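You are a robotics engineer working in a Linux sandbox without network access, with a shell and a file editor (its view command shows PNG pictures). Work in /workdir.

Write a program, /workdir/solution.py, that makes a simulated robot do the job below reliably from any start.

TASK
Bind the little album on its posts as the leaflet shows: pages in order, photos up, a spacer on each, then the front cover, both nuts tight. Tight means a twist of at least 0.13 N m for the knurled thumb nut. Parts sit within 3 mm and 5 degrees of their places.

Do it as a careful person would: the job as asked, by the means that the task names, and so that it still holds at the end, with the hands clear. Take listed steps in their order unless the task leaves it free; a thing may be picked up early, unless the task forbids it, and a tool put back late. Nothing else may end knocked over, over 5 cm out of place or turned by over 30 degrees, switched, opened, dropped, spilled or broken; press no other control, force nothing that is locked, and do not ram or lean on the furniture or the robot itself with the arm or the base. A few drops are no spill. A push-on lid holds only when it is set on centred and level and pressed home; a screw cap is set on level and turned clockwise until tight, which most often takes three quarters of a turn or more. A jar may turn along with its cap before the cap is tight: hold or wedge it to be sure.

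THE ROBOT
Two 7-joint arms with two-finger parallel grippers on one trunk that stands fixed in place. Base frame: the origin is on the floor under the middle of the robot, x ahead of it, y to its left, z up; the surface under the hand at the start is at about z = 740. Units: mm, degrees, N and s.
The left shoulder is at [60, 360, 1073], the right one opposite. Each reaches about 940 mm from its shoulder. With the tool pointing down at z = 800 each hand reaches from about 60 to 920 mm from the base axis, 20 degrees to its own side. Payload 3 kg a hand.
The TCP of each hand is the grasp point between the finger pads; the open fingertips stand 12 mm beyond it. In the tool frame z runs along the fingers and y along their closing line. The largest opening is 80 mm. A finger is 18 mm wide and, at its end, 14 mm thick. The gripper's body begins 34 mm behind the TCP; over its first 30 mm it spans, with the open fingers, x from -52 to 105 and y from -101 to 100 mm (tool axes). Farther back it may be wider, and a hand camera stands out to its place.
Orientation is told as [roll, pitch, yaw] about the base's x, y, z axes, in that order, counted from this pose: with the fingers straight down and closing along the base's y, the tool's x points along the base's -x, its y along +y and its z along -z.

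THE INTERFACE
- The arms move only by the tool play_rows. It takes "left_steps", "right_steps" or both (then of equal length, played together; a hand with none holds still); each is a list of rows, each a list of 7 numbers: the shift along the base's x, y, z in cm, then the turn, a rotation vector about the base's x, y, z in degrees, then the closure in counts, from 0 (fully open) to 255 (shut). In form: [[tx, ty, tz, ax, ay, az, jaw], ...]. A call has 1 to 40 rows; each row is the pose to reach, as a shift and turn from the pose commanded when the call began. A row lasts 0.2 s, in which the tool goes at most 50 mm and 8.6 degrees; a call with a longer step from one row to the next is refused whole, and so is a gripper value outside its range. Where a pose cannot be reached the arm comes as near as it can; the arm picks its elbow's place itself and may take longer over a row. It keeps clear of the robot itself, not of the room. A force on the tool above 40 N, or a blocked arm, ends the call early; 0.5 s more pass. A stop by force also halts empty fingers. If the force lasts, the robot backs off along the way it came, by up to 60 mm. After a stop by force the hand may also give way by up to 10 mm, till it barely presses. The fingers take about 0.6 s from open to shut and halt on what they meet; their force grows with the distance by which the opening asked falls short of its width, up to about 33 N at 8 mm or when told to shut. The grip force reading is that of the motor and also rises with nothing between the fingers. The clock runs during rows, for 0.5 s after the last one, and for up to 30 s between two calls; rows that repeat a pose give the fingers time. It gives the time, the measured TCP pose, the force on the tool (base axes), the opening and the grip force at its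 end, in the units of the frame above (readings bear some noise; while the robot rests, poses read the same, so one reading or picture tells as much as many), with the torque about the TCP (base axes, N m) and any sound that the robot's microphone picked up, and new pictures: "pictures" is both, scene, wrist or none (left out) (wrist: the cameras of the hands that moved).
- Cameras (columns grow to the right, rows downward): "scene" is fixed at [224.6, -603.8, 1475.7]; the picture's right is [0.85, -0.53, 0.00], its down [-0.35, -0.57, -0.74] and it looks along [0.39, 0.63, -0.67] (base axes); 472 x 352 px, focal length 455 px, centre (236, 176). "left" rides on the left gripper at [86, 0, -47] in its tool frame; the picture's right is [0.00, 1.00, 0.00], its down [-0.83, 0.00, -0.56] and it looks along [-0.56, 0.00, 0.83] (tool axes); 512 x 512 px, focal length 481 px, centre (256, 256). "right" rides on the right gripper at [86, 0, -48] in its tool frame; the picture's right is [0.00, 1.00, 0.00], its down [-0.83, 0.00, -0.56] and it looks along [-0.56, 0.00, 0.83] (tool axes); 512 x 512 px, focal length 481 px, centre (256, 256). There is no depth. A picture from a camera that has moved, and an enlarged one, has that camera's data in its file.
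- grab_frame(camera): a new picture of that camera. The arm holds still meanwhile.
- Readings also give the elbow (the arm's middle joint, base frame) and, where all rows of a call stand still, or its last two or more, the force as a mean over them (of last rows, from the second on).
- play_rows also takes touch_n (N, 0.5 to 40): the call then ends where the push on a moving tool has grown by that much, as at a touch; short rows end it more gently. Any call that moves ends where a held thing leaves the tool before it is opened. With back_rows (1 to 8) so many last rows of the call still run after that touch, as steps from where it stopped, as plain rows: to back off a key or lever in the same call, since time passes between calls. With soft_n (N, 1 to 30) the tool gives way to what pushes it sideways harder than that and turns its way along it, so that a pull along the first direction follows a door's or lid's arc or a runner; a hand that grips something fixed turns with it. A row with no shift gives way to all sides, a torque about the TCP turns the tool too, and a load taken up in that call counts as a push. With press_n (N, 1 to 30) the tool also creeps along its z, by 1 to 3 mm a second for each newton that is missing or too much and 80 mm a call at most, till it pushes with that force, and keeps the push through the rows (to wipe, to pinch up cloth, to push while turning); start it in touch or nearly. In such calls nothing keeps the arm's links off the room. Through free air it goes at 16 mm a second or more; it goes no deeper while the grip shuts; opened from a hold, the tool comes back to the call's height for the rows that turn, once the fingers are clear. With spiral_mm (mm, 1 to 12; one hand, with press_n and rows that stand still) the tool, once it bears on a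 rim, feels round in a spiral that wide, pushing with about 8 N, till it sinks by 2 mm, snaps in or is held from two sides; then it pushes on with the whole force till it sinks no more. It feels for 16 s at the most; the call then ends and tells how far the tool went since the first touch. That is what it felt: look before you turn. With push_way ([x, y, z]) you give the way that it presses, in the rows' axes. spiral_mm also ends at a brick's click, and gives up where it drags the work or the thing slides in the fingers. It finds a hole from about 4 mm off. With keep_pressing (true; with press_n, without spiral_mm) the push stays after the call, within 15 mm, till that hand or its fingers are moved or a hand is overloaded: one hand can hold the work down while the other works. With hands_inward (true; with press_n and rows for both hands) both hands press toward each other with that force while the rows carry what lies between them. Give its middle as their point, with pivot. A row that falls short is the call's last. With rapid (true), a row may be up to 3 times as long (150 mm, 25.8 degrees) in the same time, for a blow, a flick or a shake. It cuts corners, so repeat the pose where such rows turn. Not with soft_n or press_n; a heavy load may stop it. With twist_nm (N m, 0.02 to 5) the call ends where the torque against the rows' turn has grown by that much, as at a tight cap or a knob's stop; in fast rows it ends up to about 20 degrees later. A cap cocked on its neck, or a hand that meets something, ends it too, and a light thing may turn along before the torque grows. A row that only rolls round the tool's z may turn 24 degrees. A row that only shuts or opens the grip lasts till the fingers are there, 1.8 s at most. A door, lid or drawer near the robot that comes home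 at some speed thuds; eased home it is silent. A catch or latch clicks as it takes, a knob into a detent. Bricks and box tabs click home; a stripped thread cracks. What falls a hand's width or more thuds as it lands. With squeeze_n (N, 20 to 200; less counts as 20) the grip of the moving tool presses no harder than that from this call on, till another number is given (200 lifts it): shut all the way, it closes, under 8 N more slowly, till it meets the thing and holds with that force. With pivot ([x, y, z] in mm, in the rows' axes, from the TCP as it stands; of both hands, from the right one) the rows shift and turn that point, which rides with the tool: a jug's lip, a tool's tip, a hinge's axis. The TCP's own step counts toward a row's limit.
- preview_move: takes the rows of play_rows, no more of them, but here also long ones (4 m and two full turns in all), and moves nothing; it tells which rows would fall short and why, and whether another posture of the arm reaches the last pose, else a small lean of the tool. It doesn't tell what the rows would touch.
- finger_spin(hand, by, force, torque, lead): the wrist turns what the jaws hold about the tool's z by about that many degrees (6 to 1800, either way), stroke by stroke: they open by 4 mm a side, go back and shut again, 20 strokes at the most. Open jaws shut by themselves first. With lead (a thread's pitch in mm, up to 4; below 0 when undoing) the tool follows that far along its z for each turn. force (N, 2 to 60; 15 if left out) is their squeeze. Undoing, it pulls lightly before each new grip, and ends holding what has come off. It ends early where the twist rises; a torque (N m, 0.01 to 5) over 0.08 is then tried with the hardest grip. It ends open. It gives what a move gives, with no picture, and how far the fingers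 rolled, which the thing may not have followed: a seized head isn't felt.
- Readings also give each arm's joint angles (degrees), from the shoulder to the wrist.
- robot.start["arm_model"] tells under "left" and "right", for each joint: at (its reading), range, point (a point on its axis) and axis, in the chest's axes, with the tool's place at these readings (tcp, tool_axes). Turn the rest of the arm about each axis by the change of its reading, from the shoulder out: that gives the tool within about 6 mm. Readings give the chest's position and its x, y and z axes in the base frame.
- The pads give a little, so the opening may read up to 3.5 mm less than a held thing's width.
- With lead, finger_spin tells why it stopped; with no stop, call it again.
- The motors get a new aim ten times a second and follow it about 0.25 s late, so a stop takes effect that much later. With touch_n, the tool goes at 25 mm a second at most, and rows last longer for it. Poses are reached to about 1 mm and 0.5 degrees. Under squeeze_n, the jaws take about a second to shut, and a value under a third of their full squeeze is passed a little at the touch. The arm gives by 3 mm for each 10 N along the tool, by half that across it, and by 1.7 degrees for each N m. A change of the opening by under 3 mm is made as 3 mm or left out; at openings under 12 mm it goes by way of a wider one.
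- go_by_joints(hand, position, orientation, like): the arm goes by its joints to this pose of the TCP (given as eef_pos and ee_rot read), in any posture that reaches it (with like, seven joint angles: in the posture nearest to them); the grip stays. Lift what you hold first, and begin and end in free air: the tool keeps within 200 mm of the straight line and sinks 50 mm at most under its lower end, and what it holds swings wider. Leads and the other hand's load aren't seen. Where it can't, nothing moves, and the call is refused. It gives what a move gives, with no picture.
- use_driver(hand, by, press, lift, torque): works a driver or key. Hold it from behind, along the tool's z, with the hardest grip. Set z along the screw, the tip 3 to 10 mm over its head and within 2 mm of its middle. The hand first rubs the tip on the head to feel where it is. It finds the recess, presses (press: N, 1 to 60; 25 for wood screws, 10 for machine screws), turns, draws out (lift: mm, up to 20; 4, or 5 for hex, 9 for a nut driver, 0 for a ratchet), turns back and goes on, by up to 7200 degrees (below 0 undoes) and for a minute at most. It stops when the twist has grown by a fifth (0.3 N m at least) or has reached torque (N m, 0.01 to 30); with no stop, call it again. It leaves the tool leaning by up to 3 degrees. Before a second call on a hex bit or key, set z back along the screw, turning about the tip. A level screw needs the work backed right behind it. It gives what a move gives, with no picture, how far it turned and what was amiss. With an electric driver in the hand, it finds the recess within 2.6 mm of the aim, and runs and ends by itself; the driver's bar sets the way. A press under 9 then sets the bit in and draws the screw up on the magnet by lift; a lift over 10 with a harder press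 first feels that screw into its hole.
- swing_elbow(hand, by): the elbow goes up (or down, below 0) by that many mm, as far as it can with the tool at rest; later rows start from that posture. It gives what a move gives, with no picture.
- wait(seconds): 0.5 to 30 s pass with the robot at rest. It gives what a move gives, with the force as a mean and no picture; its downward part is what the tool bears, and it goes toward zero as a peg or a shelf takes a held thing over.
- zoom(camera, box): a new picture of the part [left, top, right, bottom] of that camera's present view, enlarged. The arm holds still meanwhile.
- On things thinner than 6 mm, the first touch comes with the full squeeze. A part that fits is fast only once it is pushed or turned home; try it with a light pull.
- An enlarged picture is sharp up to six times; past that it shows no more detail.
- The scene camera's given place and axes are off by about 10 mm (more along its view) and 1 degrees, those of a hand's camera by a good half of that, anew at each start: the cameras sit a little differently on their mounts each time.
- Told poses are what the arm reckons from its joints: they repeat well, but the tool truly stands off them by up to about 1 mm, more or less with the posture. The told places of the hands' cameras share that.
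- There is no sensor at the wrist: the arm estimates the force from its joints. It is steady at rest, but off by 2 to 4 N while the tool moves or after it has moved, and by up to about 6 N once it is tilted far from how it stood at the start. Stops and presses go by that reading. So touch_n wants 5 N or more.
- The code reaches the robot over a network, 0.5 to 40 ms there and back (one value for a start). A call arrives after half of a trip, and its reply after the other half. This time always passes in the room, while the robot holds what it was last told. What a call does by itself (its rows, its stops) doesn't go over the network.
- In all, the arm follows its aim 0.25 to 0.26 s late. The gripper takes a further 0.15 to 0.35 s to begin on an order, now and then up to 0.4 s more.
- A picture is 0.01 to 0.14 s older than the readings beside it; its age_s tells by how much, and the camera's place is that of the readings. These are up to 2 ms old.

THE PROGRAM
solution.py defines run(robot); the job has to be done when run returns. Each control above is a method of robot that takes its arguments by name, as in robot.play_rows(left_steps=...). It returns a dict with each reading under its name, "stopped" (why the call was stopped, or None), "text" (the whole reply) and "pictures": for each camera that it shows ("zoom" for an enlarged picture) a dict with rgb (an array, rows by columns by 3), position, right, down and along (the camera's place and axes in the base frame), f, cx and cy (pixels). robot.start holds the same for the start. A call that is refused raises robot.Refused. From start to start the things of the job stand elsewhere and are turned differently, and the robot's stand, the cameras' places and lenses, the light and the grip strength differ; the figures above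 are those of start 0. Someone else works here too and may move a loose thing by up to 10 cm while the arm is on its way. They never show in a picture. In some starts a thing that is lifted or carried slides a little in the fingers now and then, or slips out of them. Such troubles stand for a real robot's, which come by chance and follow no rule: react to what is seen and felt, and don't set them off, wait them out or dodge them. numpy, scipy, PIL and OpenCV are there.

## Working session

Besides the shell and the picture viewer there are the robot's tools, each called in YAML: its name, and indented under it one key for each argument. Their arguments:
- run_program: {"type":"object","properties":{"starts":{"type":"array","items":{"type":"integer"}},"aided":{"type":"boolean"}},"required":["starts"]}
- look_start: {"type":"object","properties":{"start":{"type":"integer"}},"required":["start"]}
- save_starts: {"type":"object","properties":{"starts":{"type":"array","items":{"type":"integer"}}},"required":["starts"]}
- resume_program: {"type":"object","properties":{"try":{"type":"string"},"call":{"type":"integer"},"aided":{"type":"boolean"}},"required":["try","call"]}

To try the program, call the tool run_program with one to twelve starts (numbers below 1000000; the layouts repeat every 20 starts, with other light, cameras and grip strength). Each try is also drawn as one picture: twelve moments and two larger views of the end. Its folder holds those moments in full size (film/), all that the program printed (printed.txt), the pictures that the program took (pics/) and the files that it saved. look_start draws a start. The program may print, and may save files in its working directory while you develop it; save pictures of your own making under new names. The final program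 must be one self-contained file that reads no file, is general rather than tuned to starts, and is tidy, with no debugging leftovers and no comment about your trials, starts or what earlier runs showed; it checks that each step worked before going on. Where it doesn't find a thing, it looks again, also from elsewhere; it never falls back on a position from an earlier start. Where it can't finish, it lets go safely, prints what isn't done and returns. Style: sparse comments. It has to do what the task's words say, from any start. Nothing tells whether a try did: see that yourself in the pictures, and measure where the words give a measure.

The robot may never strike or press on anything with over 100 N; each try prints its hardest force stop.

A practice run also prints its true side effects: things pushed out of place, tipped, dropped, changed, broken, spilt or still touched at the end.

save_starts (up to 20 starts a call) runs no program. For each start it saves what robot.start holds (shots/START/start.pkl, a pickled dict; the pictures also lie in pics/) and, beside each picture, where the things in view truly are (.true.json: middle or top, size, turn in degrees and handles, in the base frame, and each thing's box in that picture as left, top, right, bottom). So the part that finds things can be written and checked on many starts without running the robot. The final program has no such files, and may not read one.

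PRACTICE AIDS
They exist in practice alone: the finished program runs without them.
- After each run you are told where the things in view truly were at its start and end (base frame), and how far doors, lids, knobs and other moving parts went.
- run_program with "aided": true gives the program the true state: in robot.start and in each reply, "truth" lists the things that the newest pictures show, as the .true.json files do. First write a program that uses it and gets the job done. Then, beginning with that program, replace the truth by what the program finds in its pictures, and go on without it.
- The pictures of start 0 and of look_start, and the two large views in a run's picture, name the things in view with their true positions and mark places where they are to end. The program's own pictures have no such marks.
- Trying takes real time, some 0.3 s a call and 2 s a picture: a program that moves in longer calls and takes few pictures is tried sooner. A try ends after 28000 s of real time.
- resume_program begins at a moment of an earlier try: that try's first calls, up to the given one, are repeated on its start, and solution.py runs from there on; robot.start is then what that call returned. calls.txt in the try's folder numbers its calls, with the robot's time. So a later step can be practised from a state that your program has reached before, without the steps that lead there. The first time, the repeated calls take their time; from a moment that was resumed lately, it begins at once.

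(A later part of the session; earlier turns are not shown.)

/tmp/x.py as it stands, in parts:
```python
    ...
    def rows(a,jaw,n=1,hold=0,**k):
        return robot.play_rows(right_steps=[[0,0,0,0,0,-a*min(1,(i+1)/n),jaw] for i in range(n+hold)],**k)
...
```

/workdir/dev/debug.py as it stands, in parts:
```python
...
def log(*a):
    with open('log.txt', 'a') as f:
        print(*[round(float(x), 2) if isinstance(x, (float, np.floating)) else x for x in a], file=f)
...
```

```bash
cd /workdir; sed -n 600,892p dev/p3_job.py
```

```text
    def turn_over(self, giver, part):
        """Passes a part that is held by its underside to the other hand, which takes it by its face."""
        kind, taker = part.kind.split()[0], next(arm for arm in self.arms if arm is not giver)
        over = pose(thickness_of(kind) * UP, turn([0, 1, 0], 180))
        self.cross(giver, pose([480, 60 * giver.side, giver.floor + 230], attitude(0)))
        self.move(giver, pose([480, 0, giver.floor + 230], attitude(0, (-90 * giver.side, 0))), hold=2)
        face = giver.tool @ self.in_hand(giver, part) @ over
        if kind == 'nut':
            spin = np.degrees(np.arctan2(face[0, 1], face[0, 0]))
            grips = [face @ grip_pose(kind, 0, spin, 0, 0, under) for under in (-6, -7.2, -8.2)]
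        else:
            along = apply(inv(face), giver.tool[:3, 3])[0]
            grips = [face @ grip_pose(kind, along - np.copysign(36, along), 180 * (face[0, 0] < 0), 0, 0, 8)]
        taker.jaw = taker.counts(80)
        for grip in () if taker.go(grips[0] @ pose(-70 * UP)) else grips:
            if not taker.go(grip, speed=8, hold=2, touch_n=10):
                taker.set_jaw(0, 5)
            log('  handover', taker.width, taker.force, giver.force, untwist(inv(grip) @ taker.tool), taker.reply['stopped'])
            if taker.holds(kind):
                self.active, self.held, part.kind, part.T = taker, inv(taker.tool) @ face, kind, level(part.T @ over)
                break
            taker.set_jaw(80)
        idle = giver if self.active is taker else taker
        idle.set_jaw(80)
        self.move(idle, idle.aim @ pose(-80 * UP), speed=15)
        self.park(idle)
        self.move(self.active, pose([480, 60 * self.active.side, giver.floor + 230], attitude(0)))
        self.in_hand(self.active, part)

    def let_go(self, arm, kind):
        arm.set_jaw(width_of(kind) + 10)
        self.held = None
        self.move(arm, moved(arm.aim, 15 * UP), moved(arm.aim, 75 * UP), speed=25)

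    def carry(self, arm, part, T, via=()):
        """Brings the tool with a held part to a pose, as low over the board as the things on it allow."""
        points, shape, size = self.obstacles(arm, part), shape_of(Part(part.kind, self.held)), width_of(part.kind)
        path = [arm.aim]
        for X in (*via, T):
            path += arm.line(path[-1], X, 14, 7)
        need = []
        for X in path:
            P = apply(X, shape)
            near = cKDTree(P[:, :2]).query(points[:, :2], distance_upper_bound=16)[0] < np.inf
            need.append(max(points[near, 2].max(initial=arm.floor + REST_HIGH) + 13 - P[:, 2].min(),
                            6 - room_under(X, size, size, points, arm.floor), 0))
        i = np.arange(len(path))
        lifts = (np.minimum(need, 110) - 12 * np.abs(i[:, None] - i)).max(1)
        path = [moved(X, lift * UP) for X, lift in zip(path, lifts)]
        stop = arm.play(arm.line(arm.aim, path[0], 14) + path[1:] + arm.line(path[-1], T, 14) + [T])
        if stop:
            raise Trouble(f'the {arm.hand} arm stopped: {stop[:110]}')

    def set_down(self, arm, part, T, look=True):
        def resting():
            X = arm.tool @ self.held
            if tilt(self.held) > 30:
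                return inv(arm.tool) @ level(X, shape_of(Part(part.kind, X))[:, 2].min())
            return inv(arm.tool) @ upright(X, part.kind) if abs(self.held[2, 1]) > 0.11 else self.held

        self.carry(arm, part, moved(T, 15 * UP) @ inv(resting()))
        if look:
            self.in_hand(arm, part)
        end = moved(T, 0.5 * UP) @ inv(resting())
        room = room_under(end, width_of(part.kind), width_of(part.kind) + 10, self.obstacles(arm, part), arm.floor)
        arm.go(moved(end, np.clip(0.5 - room, 0, 15) * UP), speed=4, touch_n=6)
        part.T = T
        self.let_go(arm, part.kind)

    def thread(self, arm, part):
        """Lowers a held page, spacer or cover over both posts and lets it go just above the stack."""
        kind, size = part.kind, width_of(part.kind)
        seats = self.seats(arm, kind)
        seat = seats[self.best_seat(arm, seats, inv(self.held), arm.aim)[1]]
        tips = moved(seat, (POST_TOP - self.height) * UP)
        holes = [(x, hole_y(kind), 0) for x in (-HOLE_X, HOLE_X)]
        # The way keeps off the narrow strip behind the album, from which a fallen part is hard to get back.
        x, y, _ = apply(inv(arm.album), (arm.aim @ self.held)[:3, 3])
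        via = [pose(apply(arm.album, [k, (hole_y(kind) - hole_y('back')) / 2, 0]), seat[:3, :3]) @ inv(self.held)
               for k in (np.copysign(min(abs(x) - 100, 160), x), 0)]
        roundabout = y > 0 and abs(x) > 110 and all(arm.reaches(moved(X, z * UP)) for X in via for z in (0, 66))
        self.carry(arm, part, moved(tips, 14 * UP) @ inv(self.held), via if roundabout else ())
        for aside in (0, 0, 1.5, -1.5):
            H = self.in_hand(arm, part)
            self.home_in(arm, tips @ pose([aside, 0, 2.5]) @ inv(H), apply(H, holes), 0.45)
            under = arm.album[2, 3] + self.height + PHOTO * (kind == 'spacer')
            drop = max(0, 1.0 - room_under(seat @ inv(H), size, size + 10, self.post_tips(arm.album), under))
            way = POST_TOP + 2.5 - self.height - drop
            start = arm.aim
            stop = arm.go(moved(start, -min(way, 10) * UP), speed=2.5, touch_n=8)
            slid = np.abs(apply(self.in_hand(arm, part), holes) - apply(H, holes)).max()
            log('  enter', stop and stop[:60], slid, drop, arm.force)
            if not stop and slid < 2:
                stop = way > 10 and arm.go(moved(start, -way * UP), speed=5, touch_n=12)
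                left = (arm.tool @ self.held)[2, 3] - seat[2, 3]
                log('  down', stop and stop[:60], left, arm.force)
                if left < drop + 4:
                    break
            self.move(arm, moved(start, 10 * UP), speed=8)
        else:
            self.doubt = True
            raise Trouble(f'the {name_of(kind)} does not go on the posts')
        part.T = seat
        self.let_go(arm, kind)

    @staticmethod
    def post_tips(album):
        return apply(album, [(x, hole_y('back'), POST_TOP) for x in (-HOLE_X, HOLE_X)])

    def settle(self, part):
        """Checks that a part lies flat on the stack. One that hangs on the posts is pushed down, and slid to the middle."""
        kind = part.kind
        arm = self.active if self.active.album is not None else next(arm for arm in self.arms if arm.album is not None)
        seat = max(self.seats(arm, kind), key=lambda T: T[:3, 0] @ part.T[:3, 0])
        R = attitude(heading(seat) + 90 + 90 * arm.side * np.sign(seat[1, 0]))
        above = arm.within_reach(pose(apply(seat, [0, 0, 90]), R))
        for pushes in range(4):
            if pushes or arm is not self.active or np.linalg.norm((arm.aim - above)[:3, 3]) > 80:
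                arm.jaw = arm.counts(80)
                self.travel(arm, above)
            view = arm.look()
            dump('seat_' + kind, view, T=seat)
            T, fit = max((fit_part([view], kind, X, (2, 2, 3, 2, 2, 2), FINE, (2, 2, 8, 8, 6, 1)) for X in (seat, part.T)),
                         key=lambda found: found[1])
            off = untwist(inv(seat) @ T)
            log('  seat', off, fit)
            if fit < 0.4 or np.abs(off[[0, 1, 5]]).max() > 3:
                break
            part.T = T
            if off[2] < 3.5 + pushes and np.abs(off[3:]).max() < 3 + pushes:
                return
            spot = apply(T, [np.clip(1000 * T[2, 0], -30, 30), hole_y(kind), thickness_of(kind)])
            R = arm.within_reach(pose(spot, R))[:3, :3]
            touch = pose(spot - TIPS * R[:, 2], R)
            depth = room_under(touch, 0, 0, self.post_tips(arm.album), seat[2, 3] + thickness_of(kind) - 1.5)
            arm.set_jaw(0)
            self.move(arm, moved(touch, 40 * UP), moved(touch, 8 * UP), speed=20)
            if arm.go(moved(touch, -depth * UP), speed=2, touch_n=7) and pushes:
                arm.go(moved(arm.aim, 1.5 * (seat - T)[:3, 3] * [1, 1, 0]), speed=0.5, hold=3, press_n=10)
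                arm.aim = arm.tool
            self.move(arm, moved(touch, 60 * UP), speed=20)
        raise Trouble(f'the {name_of(kind)} is not seen flat on the stack')

    def set_nut(self, arm, part, post):
        seats = self.seats(arm, 'nut', post)
        seat = seats[self.best_seat(arm, seats, inv(self.held), arm.aim)[1]]
        tip = moved(seat, 5 * UP)
        self.carry(arm, part, moved(tip, 14 * UP) @ inv(self.held))
        for grope in (False, True, True):
            H = self.in_hand(arm, part)
            self.home_in(arm, moved(tip, 2.5 * UP) @ inv(H), H[None, :3, 3], 0.3)
            start = arm.aim
            arm.go(moved(start, -10 * UP), speed=1.5, touch_n=6)
            log('  nut on', str(arm.reply['stopped'])[:60], (tip - arm.tool @ H)[2, 3], arm.force)
            if grope and (tip - arm.tool @ H)[2, 3] < 1.8:
                arm.play([arm.aim] * 3, press_n=8, spiral_mm=4, push_way=[0, 0, -1])
                arm.aim = arm.tool
                log('  groped', (tip - arm.tool @ H)[:3, 3], arm.force, arm.reply['text'][-400:])
            if (tip - arm.tool @ H)[2, 3] > 1.8:
                break
            self.move(arm, moved(start, 10 * UP), speed=8)
        else:
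            self.doubt = True
            raise Trouble('the nut does not go on its post')
        part.T = arm.tool @ self.held
        self.twists.pop(post, None)
        arm.set_jaw(2 * NUT_R + 12)
        self.held = None

    def invert(self, arm, nut):
        """Takes a nut that sits loose on the cover by its upper half, and lays it down the other way up."""
        self.move(arm, moved(arm.aim, (nut.T[2, 3] + NUT_H - 4.5 - apply(arm.aim, TIPS * UP)[2]) * UP), speed=4)
        self.pick(arm, nut)
        self.turn_over(arm, nut)
        self.put_back(self.active, nut)

    def nut_on_post(self, arm, T, hand):
        """Looks at a nut on its post, if need be from two sides. `hand` is the tool's pose in the nut's frame."""
        arm.set_jaw(2 * NUT_R + 12, 1)
        views = []
        for side, loose in ((0, 0.5), (40, 3)):
            self.travel(arm, moved(T @ pose(R=turn(UP, side)) @ hand, 30 * UP), speed=25)
            views.append(arm.look())
            dump('nutpost', views[-1], T=T)
            found, fit = fit_part(views, 'nut', T, (loose, loose, 4, 0.5, 0.5, 0.1), (5, 3, 1.5, 1.0),
                                  (2 * loose, 2 * loose, 6, 0, 0, 0))
            log('  nut at', apply(inv(arm.album), found[:3, 3]), fit)
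            if fit > 0.5 and np.linalg.norm((found - T)[:2, 3]) < 2.5 + loose:
                T = pose(found[:3, 3])
                self.move(arm, T @ hand, speed=8)
                return T
        raise Trouble('the nut is not on its post')

    def turner(self, post):
        """The arm that turns the nut on a post with the least lean, its grip in mid-stroke, and half the stroke."""
        arms = sorted((arm for arm in self.arms if arm.album is not None), key=lambda arm: arm is not self.active)
        for lean, half in ((0, 75), (0, 60), (0, 45), (3, 45), (6, 45), (9, 40), (12, 40), (15, 30), (18, 30), (24, 20)):
            for arm in arms:
                p = apply(arm.album, [post, hole_y('back'), self.height])
                for yaw in sorted(range(-180, 180, 10), key=lambda yaw: abs(wrap(yaw + 27 * arm.side))):
                    for G in (grip_pose('nut', 0, yaw, signed, 0, -3.5) for signed in (lean, -lean)):
                        if all(arm.reaches(pose(p, turn(UP, a)) @ G, 3) for a in np.linspace(-half, half, 7)):
                            return arm, G, half
        raise Trouble('the nut is out of reach')

    @staticmethod
    def stroke(arm, T, G, half, shut=True, feel=False):
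        """Goes back round a nut, grips it and turns clockwise. Feeling, it gives the twist and opening at each step."""
        def arc(start, end, step):
            return [T @ pose(R=turn(UP, a)) @ G for a in np.linspace(start, end, int(abs(end - start) / step) + 2)]

        step = 240 / (12 + tilt(G))
        arm.jaw = arm.counts(2 * NUT_R + 10)
        stop = arm.play([arm.aim] + arc(heading(inv(T) @ arm.aim @ inv(G)), half, step)[1:], rapid=True)
        if shut and not stop:
            arm.jaw = arm.counts(0)
        readings = []
        for rows in [[X] for X in arc(half, -half, 3)] if feel else [arc(half, -half, step)]:
            stop = stop or arm.play(rows, rapid=True)
            readings.append((arm.reply[arm.hand + '_torque'][2], arm.width))
        log('    stroke', half, arm.width, arm.force, arm.reply[arm.hand + '_grip_force'], arm.reply['t'], *(np.array(readings).T if feel else ()))
        if stop:
            raise Trouble(f'the {arm.hand} arm stopped: {stop[:110]}')
        if shut and not arm.holds('nut'):
            raise Trouble('the nut is not in the fingers')
        return np.array(readings).T

    def tighten(self, nut, post):
        """Runs a nut down and turns on till the pads slip round it. Notes the twist that it then holds against."""
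        arm, G, half = self.turner(post)
        log('  strokes', arm.hand, half, G[:3, 0], G[:3, 2])
        advance, end = PITCH * half / 180, pose(R=turn(UP, -half)) @ G
        T = pose(np.r_[apply(arm.album, [post, hole_y('back'), 0])[:2], nut.T[2, 3]])
        last = np.inf
        while True:
            nut.T = T = self.nut_on_post(arm, T, end)
            gap = T[2, 3] - arm.album[2, 3] - self.height - 0.4
            if gap < 2 and post not in self.twists:
                self.invert(arm, nut)
                raise Trouble('the nut slid down its post without taking the thread, and was turned over')
            self.twists[post] = 0.0
            if gap < 0.8 or gap > last - 0.5:
                break
            last = gap
            for _ in range(int(min(gap, 3.2) / advance) + 1):
                self.stroke(arm, T, G, half)
                T = moved(T, -advance * UP)
        if gap > 3:
            raise Trouble('the nut does not run down its post')
        # The twist is noisy, so many readings are set against those of the empty hand. Those count at which the
        # knurl spreads the slipping jaws.
        idle, slips = [], []
        for _ in range(15):
            for _ in range(1 if slips else int(0.7 / advance) + 1):
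                self.stroke(arm, T, G, half)
            twists, widths = self.stroke(arm, T, G, min(half, 30), feel=True)[:, 1:]
            spreading = (np.gradient(widths) > 0) & (widths < widths.max())
            if spreading.any() and (np.diff(widths) < 0).any():
                slips.append(twists[spreading])
                bearing = np.concatenate(slips[-6:])
                idle += list(self.stroke(arm, T, G, min(half, 30), shut=False, feel=True)[0, 1:])
                self.twists[post] = np.mean(bearing) - np.mean(idle)
                doubt = np.std(idle) * np.sqrt(1 / len(bearing) + 1 / len(idle))
                log('  twist', self.twists[post], doubt, len(bearing))
                if len(slips) == 8 or self.twists[post] - 1.5 * doubt > TIGHT:
                    return self.let_go(arm, 'nut')
        raise Trouble('the nut does not get tight')

    def stand_up(self, nut):
        """Takes a nut that lies on its side to a free spot. Where the grip allows, it is turned till it tips upright."""
        centre, bearing = apply(nut.T, NUT_H / 2 * UP), np.degrees(np.arctan2(nut.T[1, 2], nut.T[0, 2]))
        options = []
        for arm in self.arms:
            points = self.obstacles(arm, nut)
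            for yaw, lean, aside in itertools.product(range(0, 360, 90), (-18, -12, -6, 0, 12, 24, 36), (0, 12, -12)):
                R = turn(UP, bearing + yaw + aside) @ turn([0, 1, 0], lean) @ DOWN
                T, size = pose(centre - 8.5 * R[:, 2], R), NUT_H if yaw % 180 else 2 * NUT_R
                swing = 0 if yaw % 180 or 0 <= lean < 24 else 36 - lean if lean < 0 else -20 - lean
                if room_under(T, size + 2, size + 12, points, arm.floor) > 0.3:
                    cost = self.strain(arm, T) + 5 * self.repeats(T) + 0.1 * (abs(aside) - abs(swing)) + 0.06 * max(0, lean)
                    options.append((cost, arm, T, size, lean + swing))
        cost, arm, grip, size, lean = min(options, key=lambda option: option[0], default=[np.inf] * 5)
        if cost > 8:
            return False
        self.futile.append(grip)
        points, options = self.obstacles(arm, nut), []
        for place in self.places(arm, nut):
            T = place @ pose(12 * UP, turn([0, 1, 0], lean) @ DOWN) @ pose(-8.5 * UP)
            lift = max(0, 0.5 - room_under(T, size, size + 12, points, arm.floor))
            options.append((self.strain(arm, T) + lift + 0.5 * (1 - T[:3, 1] @ grip[:3, 1]), moved(T, lift * UP)))
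        cost, end = min(options, key=lambda option: option[0], default=(np.inf, None))
        log('stand up', arm.hand, grip[:3, 3], grip[:3, 2], size, lean, cost, end if end is None else end[:3, 3])
```

```bash
cd /workdir; sed -n 1,30p dev/p1_vision.py; sed -n 248,412p dev/p1_vision.py; sed -n 490,567p dev/p1_vision.py
```

```text
import contextlib
import functools
import itertools

import numpy as np
import cv2
from scipy.ndimage import uniform_filter1d
from scipy.spatial import cKDTree
from scipy.spatial.transform import Rotation

# Part frame: origin under the middle, x along the length, y toward the holes, z up. Sizes in mm.
LENGTH, HOLE_X, HOLE_R = 148.0, 50.0, 3.3
POST_R, POST_TOP = 2.5, 52.0
NUT_R, NUT_H, BORE_R = 9.0, 11.0, 2.8
PHOTO = 4.0
PAGES = ('red', 'yellow', 'green', 'teal', 'pink')
# log(R/G), log(B/G) after balancing on the grey board
TINT = {'red': (0.88, 0.02), 'yellow': (0.27, -1.02), 'green': (-0.49, -0.54), 'teal': (-0.63, 0.01),
        'pink': (0.44, 0.12), 'spacer': (0.31, -0.39), 'cover': (-0.24, 0.38), 'back': (-0.24, 0.38),
        'nut': (0.25, -0.95)}
UNDERSIDE = {kind: kind + ' underside' for kind in PAGES + ('cover',)}
COARSE, FINE = (7, 4, 2.5, 1.6, 1.0, 0.7), (1.8, 1.2, 0.8, 0.6)
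DOWN = np.diag([-1.0, 1.0, -1.0])
UP = np.array([0.0, 0.0, 1.0])


def length_of(kind):
    return 2 * NUT_R if kind == 'nut' else LENGTH



@functools.cache
def outline(kind):
    """Points on a part's top edges and the way out of the material there; which are on holes, which on photos."""
    a, b, top = LENGTH / 2, width_of(kind) / 2, thickness_of(kind)
    rows = []
    for s in (-1, 1):
        rows += [(x, s * b, top, 0, s, 0) for x in np.arange(-a + 1, a - 0.9, 2.0)]
        rows += [(s * a, y, top, s, 0, 0) for y in np.arange(-b + 2, b - 1, 2.0)]
        for t in np.arange(24) * np.pi / 12 if kind != 'back' else ():
            rows.append((s * HOLE_X + HOLE_R * np.cos(t), hole_y(kind) + HOLE_R * np.sin(t), top, -np.cos(t), -np.sin(t), 1))
        for middle in (-48, 0, 48) if kind in PAGES else ():
            rows += [(middle + x, -9.5 + s * 16.5, top + PHOTO, 0, s, 2) for x in np.arange(-18, 19, 4.0)]
    rows = np.array(rows)
    return rows[:, :3], rows[:, 3:] * [1, 1, 0], rows[:, 5] == 1, rows[:, 5] == 2


def nut_outline(eye):
    """The same for the silhouette of a nut, seen from `eye` in its own frame."""
    t = np.arange(48) * np.pi / 24
    N = np.c_[np.cos(t), np.sin(t), 0 * t]
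    far = ((eye - NUT_R * N) * N).sum(1) < 0
    above = eye[2] > NUT_H / 2
    P = np.r_[(NUT_R - 0.2) * N + np.where(far == above, NUT_H - 0.2, 0.2)[:, None] * UP,
              BORE_R * N[::2] + above * NUT_H * UP]
    N = np.r_[N, -N[::2]]
    along = np.cross(N, UP)
    away = np.hypot(*eye[:2])
    for s in (-1, 1) if away > 3 * NUT_R else ():
        n = turn(UP, s * np.degrees(np.arccos(NUT_R / away))) @ unit(eye * [1, 1, 0])
        P = np.r_[P, (NUT_R - 0.1) * n + np.arange(1, NUT_H)[:, None] * UP]
        N, along = (np.r_[a, np.tile(b, (len(P) - len(a), 1))] for a, b in ((N, n), (along, UP)))
    return P, N, along


class Edges:
    """Measured edge points: model points P, pixels uv, normals n in the picture and weights w."""

    def __init__(self, view, P, uv, n, w, tried, found):
        self.view, self.found = view, found[tried]
        self.P, self.uv, self.n, self.w = (a[tried & found] for a in (P, uv, n, w))
        self.lengthwise = np.zeros(len(self.found), bool)

    def misfit(self, T):
        return ((self.view.px(apply(T, self.P)) - self.uv) * self.n).sum(1)


def profiles(view, T, P, N, along, reach):
    """Colours along the picture normals of model edge points, within `reach` mm to both sides."""
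    W = apply(T, P)
    uv = view.px(W)
    t = unit(view.px(W + 0.1 * along @ T[:3, :3].T) - uv)
    n = np.c_[t[:, 1], -t[:, 0]]
    out = ((view.px(W + 0.1 * N @ T[:3, :3].T) - uv) * n).sum(1) * 10
    n *= np.where(out < 0, -1, 1)[:, None]
    rise = ((view.px(W + 0.1 * T[:3, 2]) - uv) * n).sum(1) * 10
    half = np.maximum(np.hypot(out * reach, rise * 0.7 * min(reach, 2)), 3.0)
    ok = view.shows(uv - 3 * n, W) & view.shows(uv + 3 * n, W) & (view.depth(W) > 20)
    steps = int(np.ceil(2 * half[ok].max())) + 4 if ok.any() else 5
    s = np.arange(-steps, steps + 1) * 0.5
    line = uv[:, None] + n[:, None] * s[None, :, None]
    colours = sum(view.at(line + k * t[:, None]) for k in (-1.0, 0.0, 1.0)) / 3
    return uv, n, s, colours, (np.abs(s)[None] <= half[:, None]) & view.shows(line, W[:, None]), ok


def peak(g, i):
    rows = np.arange(len(g))
    i = np.clip(i, 1, g.shape[1] - 2)
    a, b, c = g[rows, i - 1], g[rows, i], g[rows, i + 1]
    return i + np.clip(0.5 * (a - c) / np.minimum(a - 2 * b + c, -1e-6), -1, 1)


def slope(colours):
    d = np.zeros_like(colours)
    d[:, 2:-2] = colours[:, 4:] - colours[:, :-4]
    return d


def colour_end(like, within, k):
    total = np.pad(np.cumsum(like, 1), ((0, 0), (k, k)), mode='edge')
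    g = (2 * total[:, k:-k] - total[:, :-2 * k] - total[:, 2 * k:]) / k * within
    return np.roll(g, 1, 1) / 2 + g / 2


def nut_edges(view, T, reach):
    P, N, along = nut_outline(apply(inv(T), view.eye))
    uv, n, s, colours, within, ok = profiles(view, T, P, N, along, reach)
    if reach > 2:
        ok &= np.hypot(P[:, 0], P[:, 1]) > 2 * BORE_R
    brass = colours @ np.float32([0.6, 0.4, -1.0])
    g = colour_end(brass, within, 4) * (np.roll(likeness(colours, 'nut'), 5, 1) > 0.2)
    uv = uv + n * (s[0] + 0.5 * peak(g, g.argmax(1)))[:, None]
    return Edges(view, P, uv, n, np.ones(len(P)), ok, g.max(1) > 5)


def part_edges(view, kind, T, reach):
    """Far off, the part's edge is where its colour ends; near, a clear step at or before that place."""
    if kind == 'nut':
        return nut_edges(view, T, reach)
    P, N, hole, photo = outline(kind)
    eye = apply(inv(T), view.eye)
    # the colour of pages and spacers goes on down their sides; that of the covers doesn't
    facing = (((eye - P) * N).sum(1) > 0) & ~hole & (kind.split()[0] not in ('cover', 'back'))
    P = np.where((facing & ~photo)[:, None], P * [1, 1, 0] + 0.3 * UP, P)
    uv, n, s, colours, within, ok = profiles(view, T, P, N, np.cross(N, UP), reach)
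    zoom = view.f / np.maximum(view.depth(apply(T, P)), 20)
    ok &= ~photo | (~facing & (zoom > 3))
    if kind in PAGES:
        bare = 3 - PHOTO * (eye[1] + 26) / max(eye[2] - 7, 1)
        ok &= (P[:, 1] > -28.9) | (np.abs(P[:, 0]) > 70) | (bare * zoom > 6) | (zoom <= 3)
    like = likeness(colours, kind)
    if reach > 2:
        like[photo] = 1 - like[photo]
        g = colour_end(like, within, 9)
        i = g.argmax(1)
        ok &= ~hole & ~(photo & (N[:, 1] < 0))
        good = g.max(1) > 0.35
    else:
        light = colours[photo].min(2)
        like[photo] = light > 0.7 * light.max(1, keepdims=True)
        g = np.linalg.norm(slope(colours), axis=2)
        g[photo] *= slope(light) < 0
        top = (g >= np.roll(g, 1, 1)) & (g > np.roll(g, -1, 1)) & within & (np.roll(like, 5, 1) > 0.25)
        top[facing] &= (np.roll(like, -4, 1) < 0.8 * np.roll(like, 5, 1))[facing]
        strong = top & (g > np.maximum(0.4 * (g * top).max(1, keepdims=True), 7.0))
        i = np.where(facing, (g * strong).argmax(1), strong.argmax(1))
        good = strong.any(1)
    uv = uv + n * (s[0] + 0.5 * peak(g, i))[:, None]
    edges = Edges(view, P, uv, n, np.where(facing, 0.4, 1.0), ok, good)
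    edges.lengthwise = np.abs(N[ok, 0]) > 0.45
    return edges


def solve(residuals, prior, sigma, scale, rounds=6):
    """Robust Gauss-Newton from zero. residuals(x) gives pixels and weights; x is drawn toward prior."""
    x = np.zeros(len(sigma))
    for _ in range(rounds):
        r, w = residuals(x)
        J = np.column_stack([(residuals(x + 1e-3 * e)[0] - r) * 1e3 for e in np.eye(len(x))])
        w = w / (1 + (r / scale) ** 2) ** 2 / 2.0 ** 2
        H = J.T @ (J * w[:, None]) + np.diag(1 / sigma ** 2)
        x = x - np.linalg.solve(H, J.T @ (w * r) + (x - prior) / sigma ** 2)
    return x


def stack_up(edges, T):
    return np.concatenate([e.misfit(T) for e in edges]), np.concatenate([e.w for e in edges])


def refine(measure, T0, sigma, reaches, least=30):
    """Fits a pose to the edges that measure(T, reach) finds. Gives the pose and the share of edges that fit."""
    T, sigma = T0, np.array(sigma, float)
    for reach in reaches:
        edges = measure(T, reach)
        zoom = np.mean([e.view.f / max(e.view.depth(T[:3, 3]), 50) for e in edges])
        if sum(len(e.P) for e in edges) >= 8:
            T = T @ twist(solve(lambda v: stack_up(edges, T @ twist(v)), untwist(inv(T) @ T0), sigma,
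                                max(1.2, 0.7 * reach * zoom)))
    fits = np.concatenate([e.found for e in edges])
    fits[fits.copy()] = np.abs(stack_up(edges, T)[0]) < max(1.0, 0.3 * zoom)
    lengthwise = np.concatenate([e.lengthwise for e in edges])
    share = fits.sum() / max(least, len(fits))
    return T, min(share, 0.25 + fits[lengthwise].mean()) if lengthwise.any() else share


                    yield T @ pose(R=turn([1, 0, 0], 180 * (T[2, 2] < 0)))


def fit_part(views, kind, T, sigma, reaches=COARSE, spread=None):
    """Fits a part's pose from a guess. While the fit is poor, it also starts from likely poses within a spread."""
    def fit(start, steps):
        return refine(lambda X, reach: [part_edges(view, kind, X, reach) for view in views], start, sigma, steps,
                      15 if kind == 'nut' else 30)

    best = fit(T, reaches)
    for _, start in hunt(views, kind, T, spread) if spread and best[1] < 0.7 else ():
        other = fit(start, COARSE[1:])
        if other[1] > best[1] + 0.05:
            best = other
        if best[1] > 0.7:
            break
    return best


def fit_held(view, kind, H):
    """Fits a part in the fingers. It is taken to have slid along its length only where the picture clearly says so."""
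    T = view.tool @ H
    if kind == 'nut':
        sigma, reaches, spread = np.array([0.6, 0.6, 2, 3, 3, 0.1]), (4, 2.5, 1.5, 1.0), (8, 8, 6, 0, 0, 0)
    else:
        roll = np.degrees(np.arcsin(abs(H[2, 1])))
        sigma, reaches = np.array([0.5, 1, 3, 0.7 + 0.2 * roll, 4, 0.3]), (1.8,) + FINE
        spread = (35, 0.5, 9, 1 + roll, 25, 0.5)
    still = fit_part([view], kind, T, sigma, reaches)
    slid = fit_part([view], kind, T, sigma + [5, 0, 0, 0, 0, 0], reaches, spread)
    return slid if slid[1] > still[1] + 0.1 else still


def post_edges(view, T, posts, low, reach):
    """The middle lines of posts above height `low` of the album."""
    P = np.array([(x, hole_y('back'), z) for x in posts for z in np.arange(low + 1.5, POST_TOP - 2, 0.7)])
    side = unit(np.cross(UP, P - apply(inv(T), view.eye)))
    uv, n, s, colours, within, ok = profiles(view, T, P, side, np.tile(UP, (len(P), 1)), reach + POST_R + 0.5)
    r = 2 * np.abs(((view.px(apply(T, P + POST_R * side)) - uv) * n).sum(1))
    g = np.minimum(np.linalg.norm(slope(colours), axis=2), 60) * within
    brass = likeness(colours, 'nut')
    k = np.arange(len(s))
    score = np.zeros_like(g)
    for i in np.flatnonzero(ok):
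        a, b = np.interp(k - r[i], k, g[i]), np.interp(k + r[i], k, g[i])
        score[i] = (np.sqrt(a * b) + 0.15 * (a + b)) * uniform_filter1d(brass[i], 2 * int(r[i]) + 1)
    uv = uv + n * (s[0] + 0.5 * peak(score, score.argmax(1)))[:, None]
    return Edges(view, P, uv, n, np.ones(len(P)), ok, score.max(1) > 6)


def page_order(view, foot):
    """The pages in the order of the leaflet's steps. A step shows its new page, with its photos, in full colour."""
    uv = np.stack(np.meshgrid(*[np.arange(n) for n in view.size]), -1)
    ray = np.dstack([(uv - view.c) / view.f, np.ones(uv.shape[:2])]) @ view.T[:3, :3].T
    across, high = ray[..., 1] / ray[..., 0], ray[..., 2] / ray[..., 0]
    free = (view.eye[2] + high * (foot[0] - view.eye[0]) > foot[2]) & (view.free > 0)
    c = chroma(view.img) + [-0.05, 0.1]

    def glow(tint, spread):
        along = np.maximum(c @ unit(tint), 0)
        off = np.linalg.norm(c - along[..., None] * unit(tint), axis=2) / (along + 1e-3)
        full = np.minimum(along / np.linalg.norm(tint), 1) ** 3 * np.exp(-(off / spread) ** 2)
        return cv2.GaussianBlur((full * free).astype(np.float32), (0, 0), 11)

    photos = glow((-0.7, 0.55), 0.35)
    places = {}
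    for kind in PAGES:
        score = np.sqrt(glow(TINT[kind], 0.22) * photos)
        for _, _, at in places.values():
            score[np.linalg.norm(uv - at, axis=2) < 50] = 0
        i = np.unravel_index(score.argmax(), score.shape)
        log('  leaflet', kind, score.max(), score[np.linalg.norm(uv - uv[i], axis=2) > 45].max(), high[i])
        if score.max() < max(0.004, 1.3 * score[np.linalg.norm(uv - uv[i], axis=2) > 45].max()):
            return None
        places[kind] = across[i], np.arctan(high[i]), uv[i]
    heights = np.sort([place[1] for place in places.values()])
    split = heights[np.diff(heights).argmax()]
    return sorted(PAGES, key=lambda kind: (places[kind][1] <= split, -places[kind][0]))
```

```bash
cd /workdir; cat dev/p2_arm.py; cat dev/ed.py; cat dev/final.py
```

```text
SIDE = {'left': 1.0, 'right': -1.0}
TIPS = 12.0
# the hand camera's nominal pose in the tool frame
MOUNT = {hand: pose([85.9, 0.05, z], np.column_stack([[0, 1, 0], unit([-0.8268, 0, -0.5625]), unit([-0.5625, 0, 0.8268])]))
         for hand, z in (('left', -47.2), ('right', -47.9))}
STRETCH = 712.0
SHORT = 'out of reach'


def attitude(yaw, lean=(0, 0)):
    """Tool axes: turned by yaw about the vertical, then leaning by a level rotation vector."""
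    return Rotation.from_rotvec([lean[0], lean[1], 0], degrees=True).as_matrix() @ turn(UP, yaw) @ DOWN


def yaw_and_lean(R):
    axis = np.cross(-UP, R[:, 2])
    lean = unit(axis)[:2] * np.degrees(np.arccos(np.clip(-R[2, 2], -1, 1)))
    return heading(attitude(0, lean).T @ R) * -1, lean


class Arm:
    """One arm. Poses are 4 x 4, in the frame in which its camera's place is told."""

    def __init__(self, robot, hand):
        self.robot, self.hand, self.side = robot, hand, SIDE[hand]
        start = robot.start
        self.shoulder = np.array(start['chest position']) + np.array(start['arm_model'][hand]['point'][0])
        self.roll_range = start['arm_model'][hand]['range'][6]
        self.shift, self.skew, self.looks = np.zeros(3), np.zeros(3), 0
        self.fix, self.grey = np.eye(4), None
        self.floor, self.album = BOARD_Z, None
        self.take(start)
        self.note_camera(start['pictures'][hand])
        self.aim = self.tool
        self.jaw = self.counts(self.width)

    @staticmethod
    def counts(width):
        return float(np.clip(round(255 * (1 - width / 80)), 0, 255))

    def take(self, reply):
        self.reply = reply
        R = Rotation.from_euler('xyz', reply[self.hand + '_ee_rot'], degrees=True).as_matrix() @ DOWN
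        self.reading = pose(reply[self.hand + '_eef_pos'], R)
        self.width = reply[self.hand + '_width']
        self.force = np.array(reply[self.hand + '_ft_force'])
        self.joints = np.array(reply[self.hand + '_joint angles'])

    @property
    def tool(self):
        return pose(self.reading[:3, 3] + self.shift, twist(np.r_[0, 0, 0, self.skew])[:3, :3] @ self.reading[:3, :3])

    def note_camera(self, pic):
        T = pose(pic['position'], np.column_stack([pic['right'], pic['down'], pic['along']])) @ inv(MOUNT[self.hand])
        self.looks += 1
        k = max(0.25, 1 / self.looks)
        self.shift += k * (T[:3, 3] - self.reading[:3, 3] - self.shift)
        self.skew += k * (untwist(pose(R=T[:3, :3] @ self.reading[:3, :3].T))[3:] - self.skew)

    def view_of(self, pic):
        tool = self.tool
        w = self.width / 2
        boxes = [[(x, s * y, z) for x in (-a, a) for y in ys for z in zs] for s in (-1, 1)
                 for a, ys, zs in ((10.5, (w - 2.5, w + 16), (-12, TIPS + 1)), (13, (w + 1, w + 32), (-34, -8)))]
        view = View(pic, self.fix, self.grey, [apply(tool, b) for b in boxes])
        view.tool = view.told @ inv(MOUNT[self.hand])
        return view

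    def look(self, around=None, size=None):
        """A new picture; enlarged to `size` mm around a point if one is given."""
        pic = self.robot.grab_frame(camera=self.hand)['pictures'][self.hand] if around is None else None
        if pic is None:
            T = self.tool @ MOUNT[self.hand] @ self.fix
            Q = apply(inv(T), around)
            f = self.robot.start['pictures'][self.hand]['f']
            half = np.clip(size / 2 * f / Q[2], 43, 256)
            u, v = np.clip(Q[:2] / Q[2] * f + 256, half, 512 - half)
            box = [int(u - half), int(v - half), int(u - half) + int(2 * half), int(v - half) + int(2 * half)]
            pic = self.robot.zoom(camera=self.hand, box=box)['pictures']['zoom']
        self.note_camera(pic)
        return self.view_of(pic)

    def posture(self, T):
        """How far the wrist is from the shoulder, and the last joint's angle, for a tool pose."""
        z = T[:3, 2]
        flange = T[:3, 3] - 207 * z - self.shoulder
        wrist = flange
        for _ in range(4):
            d = np.linalg.norm(wrist)
            bend = np.arccos(np.clip((d * d + 393 ** 2 - 327 ** 2) / (2 * d * 393), -1, 1)) + 0.21
            ray = wrist / d
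            forearm = ray * np.cos(bend) - unit(UP - ray * ray[2]) * np.sin(bend)
            out = unit(forearm - z * (forearm @ z) + 0.3 * unit(flange * [1, 1, 0]) * max(0, forearm @ z - 0.8) / 0.2)
            wrist = flange - 88 * unit(out - z * (out @ z))
        roll = self.side * np.degrees(np.arctan2(-np.cross(out, -T[:3, 0]) @ z, out @ -T[:3, 0]))
        middle = np.mean(self.roll_range)
        return np.linalg.norm(wrist), middle + wrap(roll - middle)

    def reaches(self, T, spare=0.0):
        stretch, roll = self.posture(T)
        return 230 < stretch < STRETCH - spare and self.roll_range[0] + 10 < roll < self.roll_range[1] - 10

    def within_reach(self, T):
        """The same pose, leaning toward the shoulder as far as the arm needs it to."""
        axis = np.cross(T[:3, 3] - self.shoulder, UP)
        for lean in np.arange(0, 40, 0.5):
            X = pose(T[:3, 3], turn(axis, lean) @ T[:3, :3])
            if self.posture(X)[0] < STRETCH:
                break
        return X

    def yaw_of(self, T):
        """A pose's yaw, unwound the way the last joint has to turn to get there."""
        yaw = yaw_and_lean(T[:3, :3])[0]
        d = T[:3, 3] - self.shoulder
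        near = np.degrees(np.arctan2(d[1], d[0])) + self.side * self.posture(T)[1]
        return near + wrap(yaw - near)

    def line(self, A, B, speed=40.0, spin=8.0):
        """Poses from A to B, drawn toward the shoulder where the straight way is out of reach."""
        ya, yb = self.yaw_of(A), self.yaw_of(B)
        la, lb = yaw_and_lean(A[:3, :3])[1], yaw_and_lean(B[:3, :3])[1]
        d = B[:3, 3] - A[:3, 3]
        n = int(np.ceil(max(np.linalg.norm(d) / speed, (abs(yb - ya) + np.linalg.norm(lb - la)) / spin, 1e-6)))
        steps = np.ones(n) if n < 3 else np.r_[0.4, np.ones(n - 1), 0.5, 0.1]
        limit = max(STRETCH, self.posture(A)[0], self.posture(B)[0]) + 0.5
        path = []
        for k in np.cumsum(steps) / steps.sum():
            T = pose(A[:3, 3] + k * d, attitude(ya + k * (yb - ya), la + k * (lb - la)))
            path.append(moved(T, max(0, self.posture(T)[0] - limit) * unit((self.shoulder - T[:3, 3]) * [1, 1, 0])))
        return path

    def play(self, path, **options):
        """Plays poses as rows. Gives why the arm did not get to the last one, or None."""
        path = list(path)
        while path:
            rows = []
            for T in path[:40]:
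                w = untwist(pose(R=T[:3, :3] @ self.aim[:3, :3].T))[3:]
                if rows and np.linalg.norm(w) > 160:
                    break
                rows.append([float(v) for v in (*(T[:3, 3] - self.aim[:3, 3]) / 10, *w, self.jaw)])
            try:
                self.take(self.robot.play_rows(**{self.hand + '_steps': rows}, **options))
            except self.robot.Refused as refusal:
                return str(refusal)
            self.aim, path = path[len(rows) - 1], path[len(rows):]
            short = 'out of reach' in self.reply['text'] and np.abs(untwist(inv(self.aim) @ self.tool)).max() > 2
            if self.reply['stopped'] or short:
                self.aim = self.tool
                if self.reply['stopped'] or not path:
                    return self.reply['stopped'] or SHORT
                path = self.line(self.aim, path[0]) + path[1:]
        return None

    def go(self, *targets, speed=40.0, hold=1, **options):
        path = [self.aim]
        for T in targets:
            path += self.line(path[-1], T, speed)
        return self.play(path[1:] + path[-1:] * hold, **options)

    def unwind(self):
        """Goes back to a posture like that of the start, with the hand staying where it is, pointing down."""
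        with contextlib.suppress(self.robot.Refused):
            self.take(self.robot.go_by_joints(hand=self.hand, position=(self.aim[:3, 3] - self.shift).tolist(),
                                              orientation=[0, 0, 0], like=self.robot.start[self.hand + '_joint angles']))
            log('  unwound', self.joints, untwist(inv(self.aim) @ self.tool), self.reply['stopped'])
            if self.reply['stopped']:
                self.aim = self.tool

    def holds(self, kind):
        return abs(self.width + 1.2 - width_of(kind)) < 3.4

    def set_jaw(self, width, rows=4, **options):
        self.jaw = self.counts(width)
        return self.play([self.aim] * rows, **options)


def moved(T, d):
    return pose(d) @ T
import re
class Ed:
    def __init__(s,f): s.f='/workdir/dev/'+f; s.s=open(s.f).read()
    def sub(s,a,b,cnt=1):
        assert s.s.count(a)>=1,a
        assert cnt!=1 or s.s.count(a)==1,('many',a)
        s.s=s.s.replace(a,b)
    def method(s,name,new):
        m=re.search(r'    def %s\(.*?(?=\n    def |\n    @|\n    # [A-Z]\w+\n|\n\ndef |\n\nclass |\Z)'%name,s.s,re.S); assert m,name
        s.s=s.s[:m.start()]+(new.strip('\n')+'\n' if new.strip() else '')+s.s[m.end()+(not new.strip()):]
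    def func(s,name,new):
        m=re.search(r'^def %s\(.*?(?=\n\n\n|\Z)'%name,s.s,re.S|re.M); assert m,name
        s.s=s.s[:m.start()]+new.strip('\n')+s.s[m.end():]
    def save(s): open(s.f,'w').write(s.s.rstrip('\n')+'\n')
"""Builds the clean solution.py from the parts."""
import ast, re
src = ''.join(open(f'/workdir/dev/{f}').read() for f in ('p1_vision.py', 'p2_arm.py', 'p3_job.py'))
lines = src.split('\n')
drop = {i for i, l in enumerate(lines) if l.endswith('# DEV')}
for node in ast.walk(ast.parse(src)):
    if isinstance(node, ast.Expr) and isinstance(node.value, ast.Call) and getattr(node.value.func, 'id', '') in ('log', 'dump', 'postmortem', 'truth'):
        drop |= set(range(node.lineno - 1, node.end_lineno))
out = '\n'.join(l for i, l in enumerate(lines) if i not in drop)
compile(out, 'solution.py', 'exec')
assert not re.search(r'(?<![\w.])(log|dump|postmortem|truth|open)\(', re.sub(r'#.*', '', out))
open('/workdir/solution.py', 'w').write(out)
tree = ast.parse(out)
for f in ast.walk(tree):
    if isinstance(f, ast.FunctionDef):
        stored = {n.id for n in ast.walk(f) if isinstance(n, ast.Name) and isinstance(n.ctx, ast.Store)} | {a.arg for a in f.args.args}
        loaded = {n.id for n in ast.walk(f) if isinstance(n, ast.Name) and isinstance(n.ctx, ast.Load)}
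        if stored - loaded - {'_'}: print('unused in', f.name, stored - loaded - {'_'})
        if len(re.findall(r'\b%s\b' % f.name, out)) < 2 and f.name not in ('__init__', 'run'): print('unused function', f.name)
for n in tree.body:
    if isinstance(n, ast.Assign):
        for t in ast.walk(n.targets[0]):
            if isinstance(t, ast.Name) and len(re.findall(r'\b%s\b' % t.id, out)) < 2: print('unused constant', t.id)
print(len(out.split('\n')), 'lines; over 125 columns:', [i + 1 for i, l in enumerate(out.split('\n')) if len(l) > 125])
```

```bash
cd /workdir; ls -d runs/* 2>/dev/null | tail -5; ls; cat dev/debug.py | head -60; cat dev/lg.py
```

```text
runs/035_start57
runs/035_start58
runs/035_start59
runs/035_start61
runs/035_start64
__pycache__
dev
pics
runs
shots
solution.py
start0


import pickle as _pickle
np.set_printoptions(precision=2, suppress=True, linewidth=260, legacy='1.25')
_n = [0]
def log(*a):
    with open('log.txt', 'a') as f:
        print(*[round(float(x), 2) if isinstance(x, (float, np.floating)) else x for x in a], file=f)
def dump(name, view, **extra):
    _n[0] += 1
    d = dict(view.__dict__); d['img'] = np.clip(view.img, 0, 400).astype(np.float16)
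    _pickle.dump((d, extra), open(f'v{_n[0]:03d}_{name}.pkl', 'wb'))
    with open('log.txt', 'a') as f:
        f.write(f'[{_n[0]}]')
def truth(job):
    r = job.robot.grab_frame(camera=job.active.hand)
    name = job.target and {'cover': 'front cover'}.get(job.target.kind.split()[0], job.target.kind.split()[0])
    qs = [q for q in r.get('truth', []) if name and name in q['name']]
    for q in sorted(qs, key=lambda q: np.linalg.norm(np.array(q['centre']) - job.target.T[:3, 3]))[:1]:
        log('   true', q['name'], q.get('centre'), q.get('yaw'), q.get('tilt'))
def postmortem(job):
    arm = job.active
    log('  at', arm.tool[:3, 3], arm.width, arm.reply['t'], str(arm.reply['stopped'])[:200])
    t = job.robot.wait(seconds=1)['t']
    r = job.robot.grab_frame(camera=arm.hand)
    dump('fail', arm.view_of(r['pictures'][arm.hand]))
    name = job.target and {'cover': 'front cover'}.get(job.target.kind.split()[0], job.target.kind.split()[0])
    for q in r.get('truth', []):
        if name and name in q['name']:
            log('   truth', q['name'], q.get('centre'), q.get('yaw'), q.get('tilt'))
    d = {k: v for k, v in job.__dict__.items() if k not in ('robot', 'arms', 'active', 'parts', 'rests', 'target', 'stroke')}
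    d['_parts'] = [p.__dict__ for p in job.parts]; d['_rests'] = [p.__dict__ for p in job.rests]
    d['_target'] = job.parts.index(job.target) if job.target in job.parts else None
    d['_active'] = job.arms.index(arm)
    d['_arms'] = [{k: v for k, v in a.__dict__.items() if k not in ('robot', 'reply')} for a in job.arms]
    _pickle.dump(d, open(f'state_{t:.1f}.pkl', 'wb'))
    log(f'   state_{t:.1f}')
import sys,re
# lg.py run from_drop_index nlines [pattern]
L=open('/workdir/runs/%s/log.txt'%sys.argv[1]).read().split('\n')
drops=[i for i,l in enumerate(L) if 'DROP' in l]
k=sys.argv[2]
i0=drops[int(k)] if not k.startswith('v') else next(i for i,l in enumerate(L) if '[%s]'%k[1:] in l)
skip=sys.argv[4] if len(sys.argv)>4 else r'^  at |dropped for practice|   truth|home|enter|  down|state_'
out=[re.sub(r' +',' ',re.sub(r'(\d\.\d)\d',r'\1',l)).replace('[ ','[')[:135] for l in L[i0:] if not re.search(skip,l)]
print('\n'.join(out[:int(sys.argv[3])]))
```

```bash
cd /workdir; python3 - <<'E'
import re,glob,numpy as np
zs=[];rows=[]
for f in sorted(glob.glob('runs/035_*/log.txt')):
    last=None
    for l in open(f):
        if '    try' in l:
            arrs=re.findall(r'\[([^\]]*)\]',l[l.index('try'):])
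            last=(np.array(arrs[0].split(),float),np.array(arrs[1].split(),float))
        elif '  home' in l and last is not None:
            rows.append((f[5:16],len(last[0]),last[1][2],last[0][2],l.split('home')[1].split()[0]))
z=np.array([r[2] for r in rows]); e=np.array([r[3] for r in rows])
print(len(z),np.percentile(z,[0,2,10,50,90,98,100]),np.percentile(e,[0,2,10,50,90,98,100]))
for r in rows:
    if abs(r[2])>1.2 or abs(r[3])>1.2: print(r)
E
grep -n "look(" dev/p3_job.py | grep -v "look()" | head
```

```text
170 [-13.69    -2.6538  -0.283    0.       0.3      0.41     0.74  ] [-1.     -0.8248 -0.521   0.05    0.472   0.8258  2.38  ]
('035_start43', 3, np.float64(-3.22), np.float64(2.38), '2')
('035_start43', 3, np.float64(-8.98), np.float64(0.37), '9')
('035_start57', 3, np.float64(-6.7), np.float64(1.65), '6')
('035_start57', 3, np.float64(-13.69), np.float64(0.93), '11')
('035_start57', 3, np.float64(-1.73), np.float64(0.86), '3')
314:        def look(T):
328:            view = look(stand(0, T[:3, 3] + [-95, 0, 175]))
336:            found, fit = fit_posts([look(X) for X in stands], T, (5, 3, 1.6, 1.0, 0.7))
```

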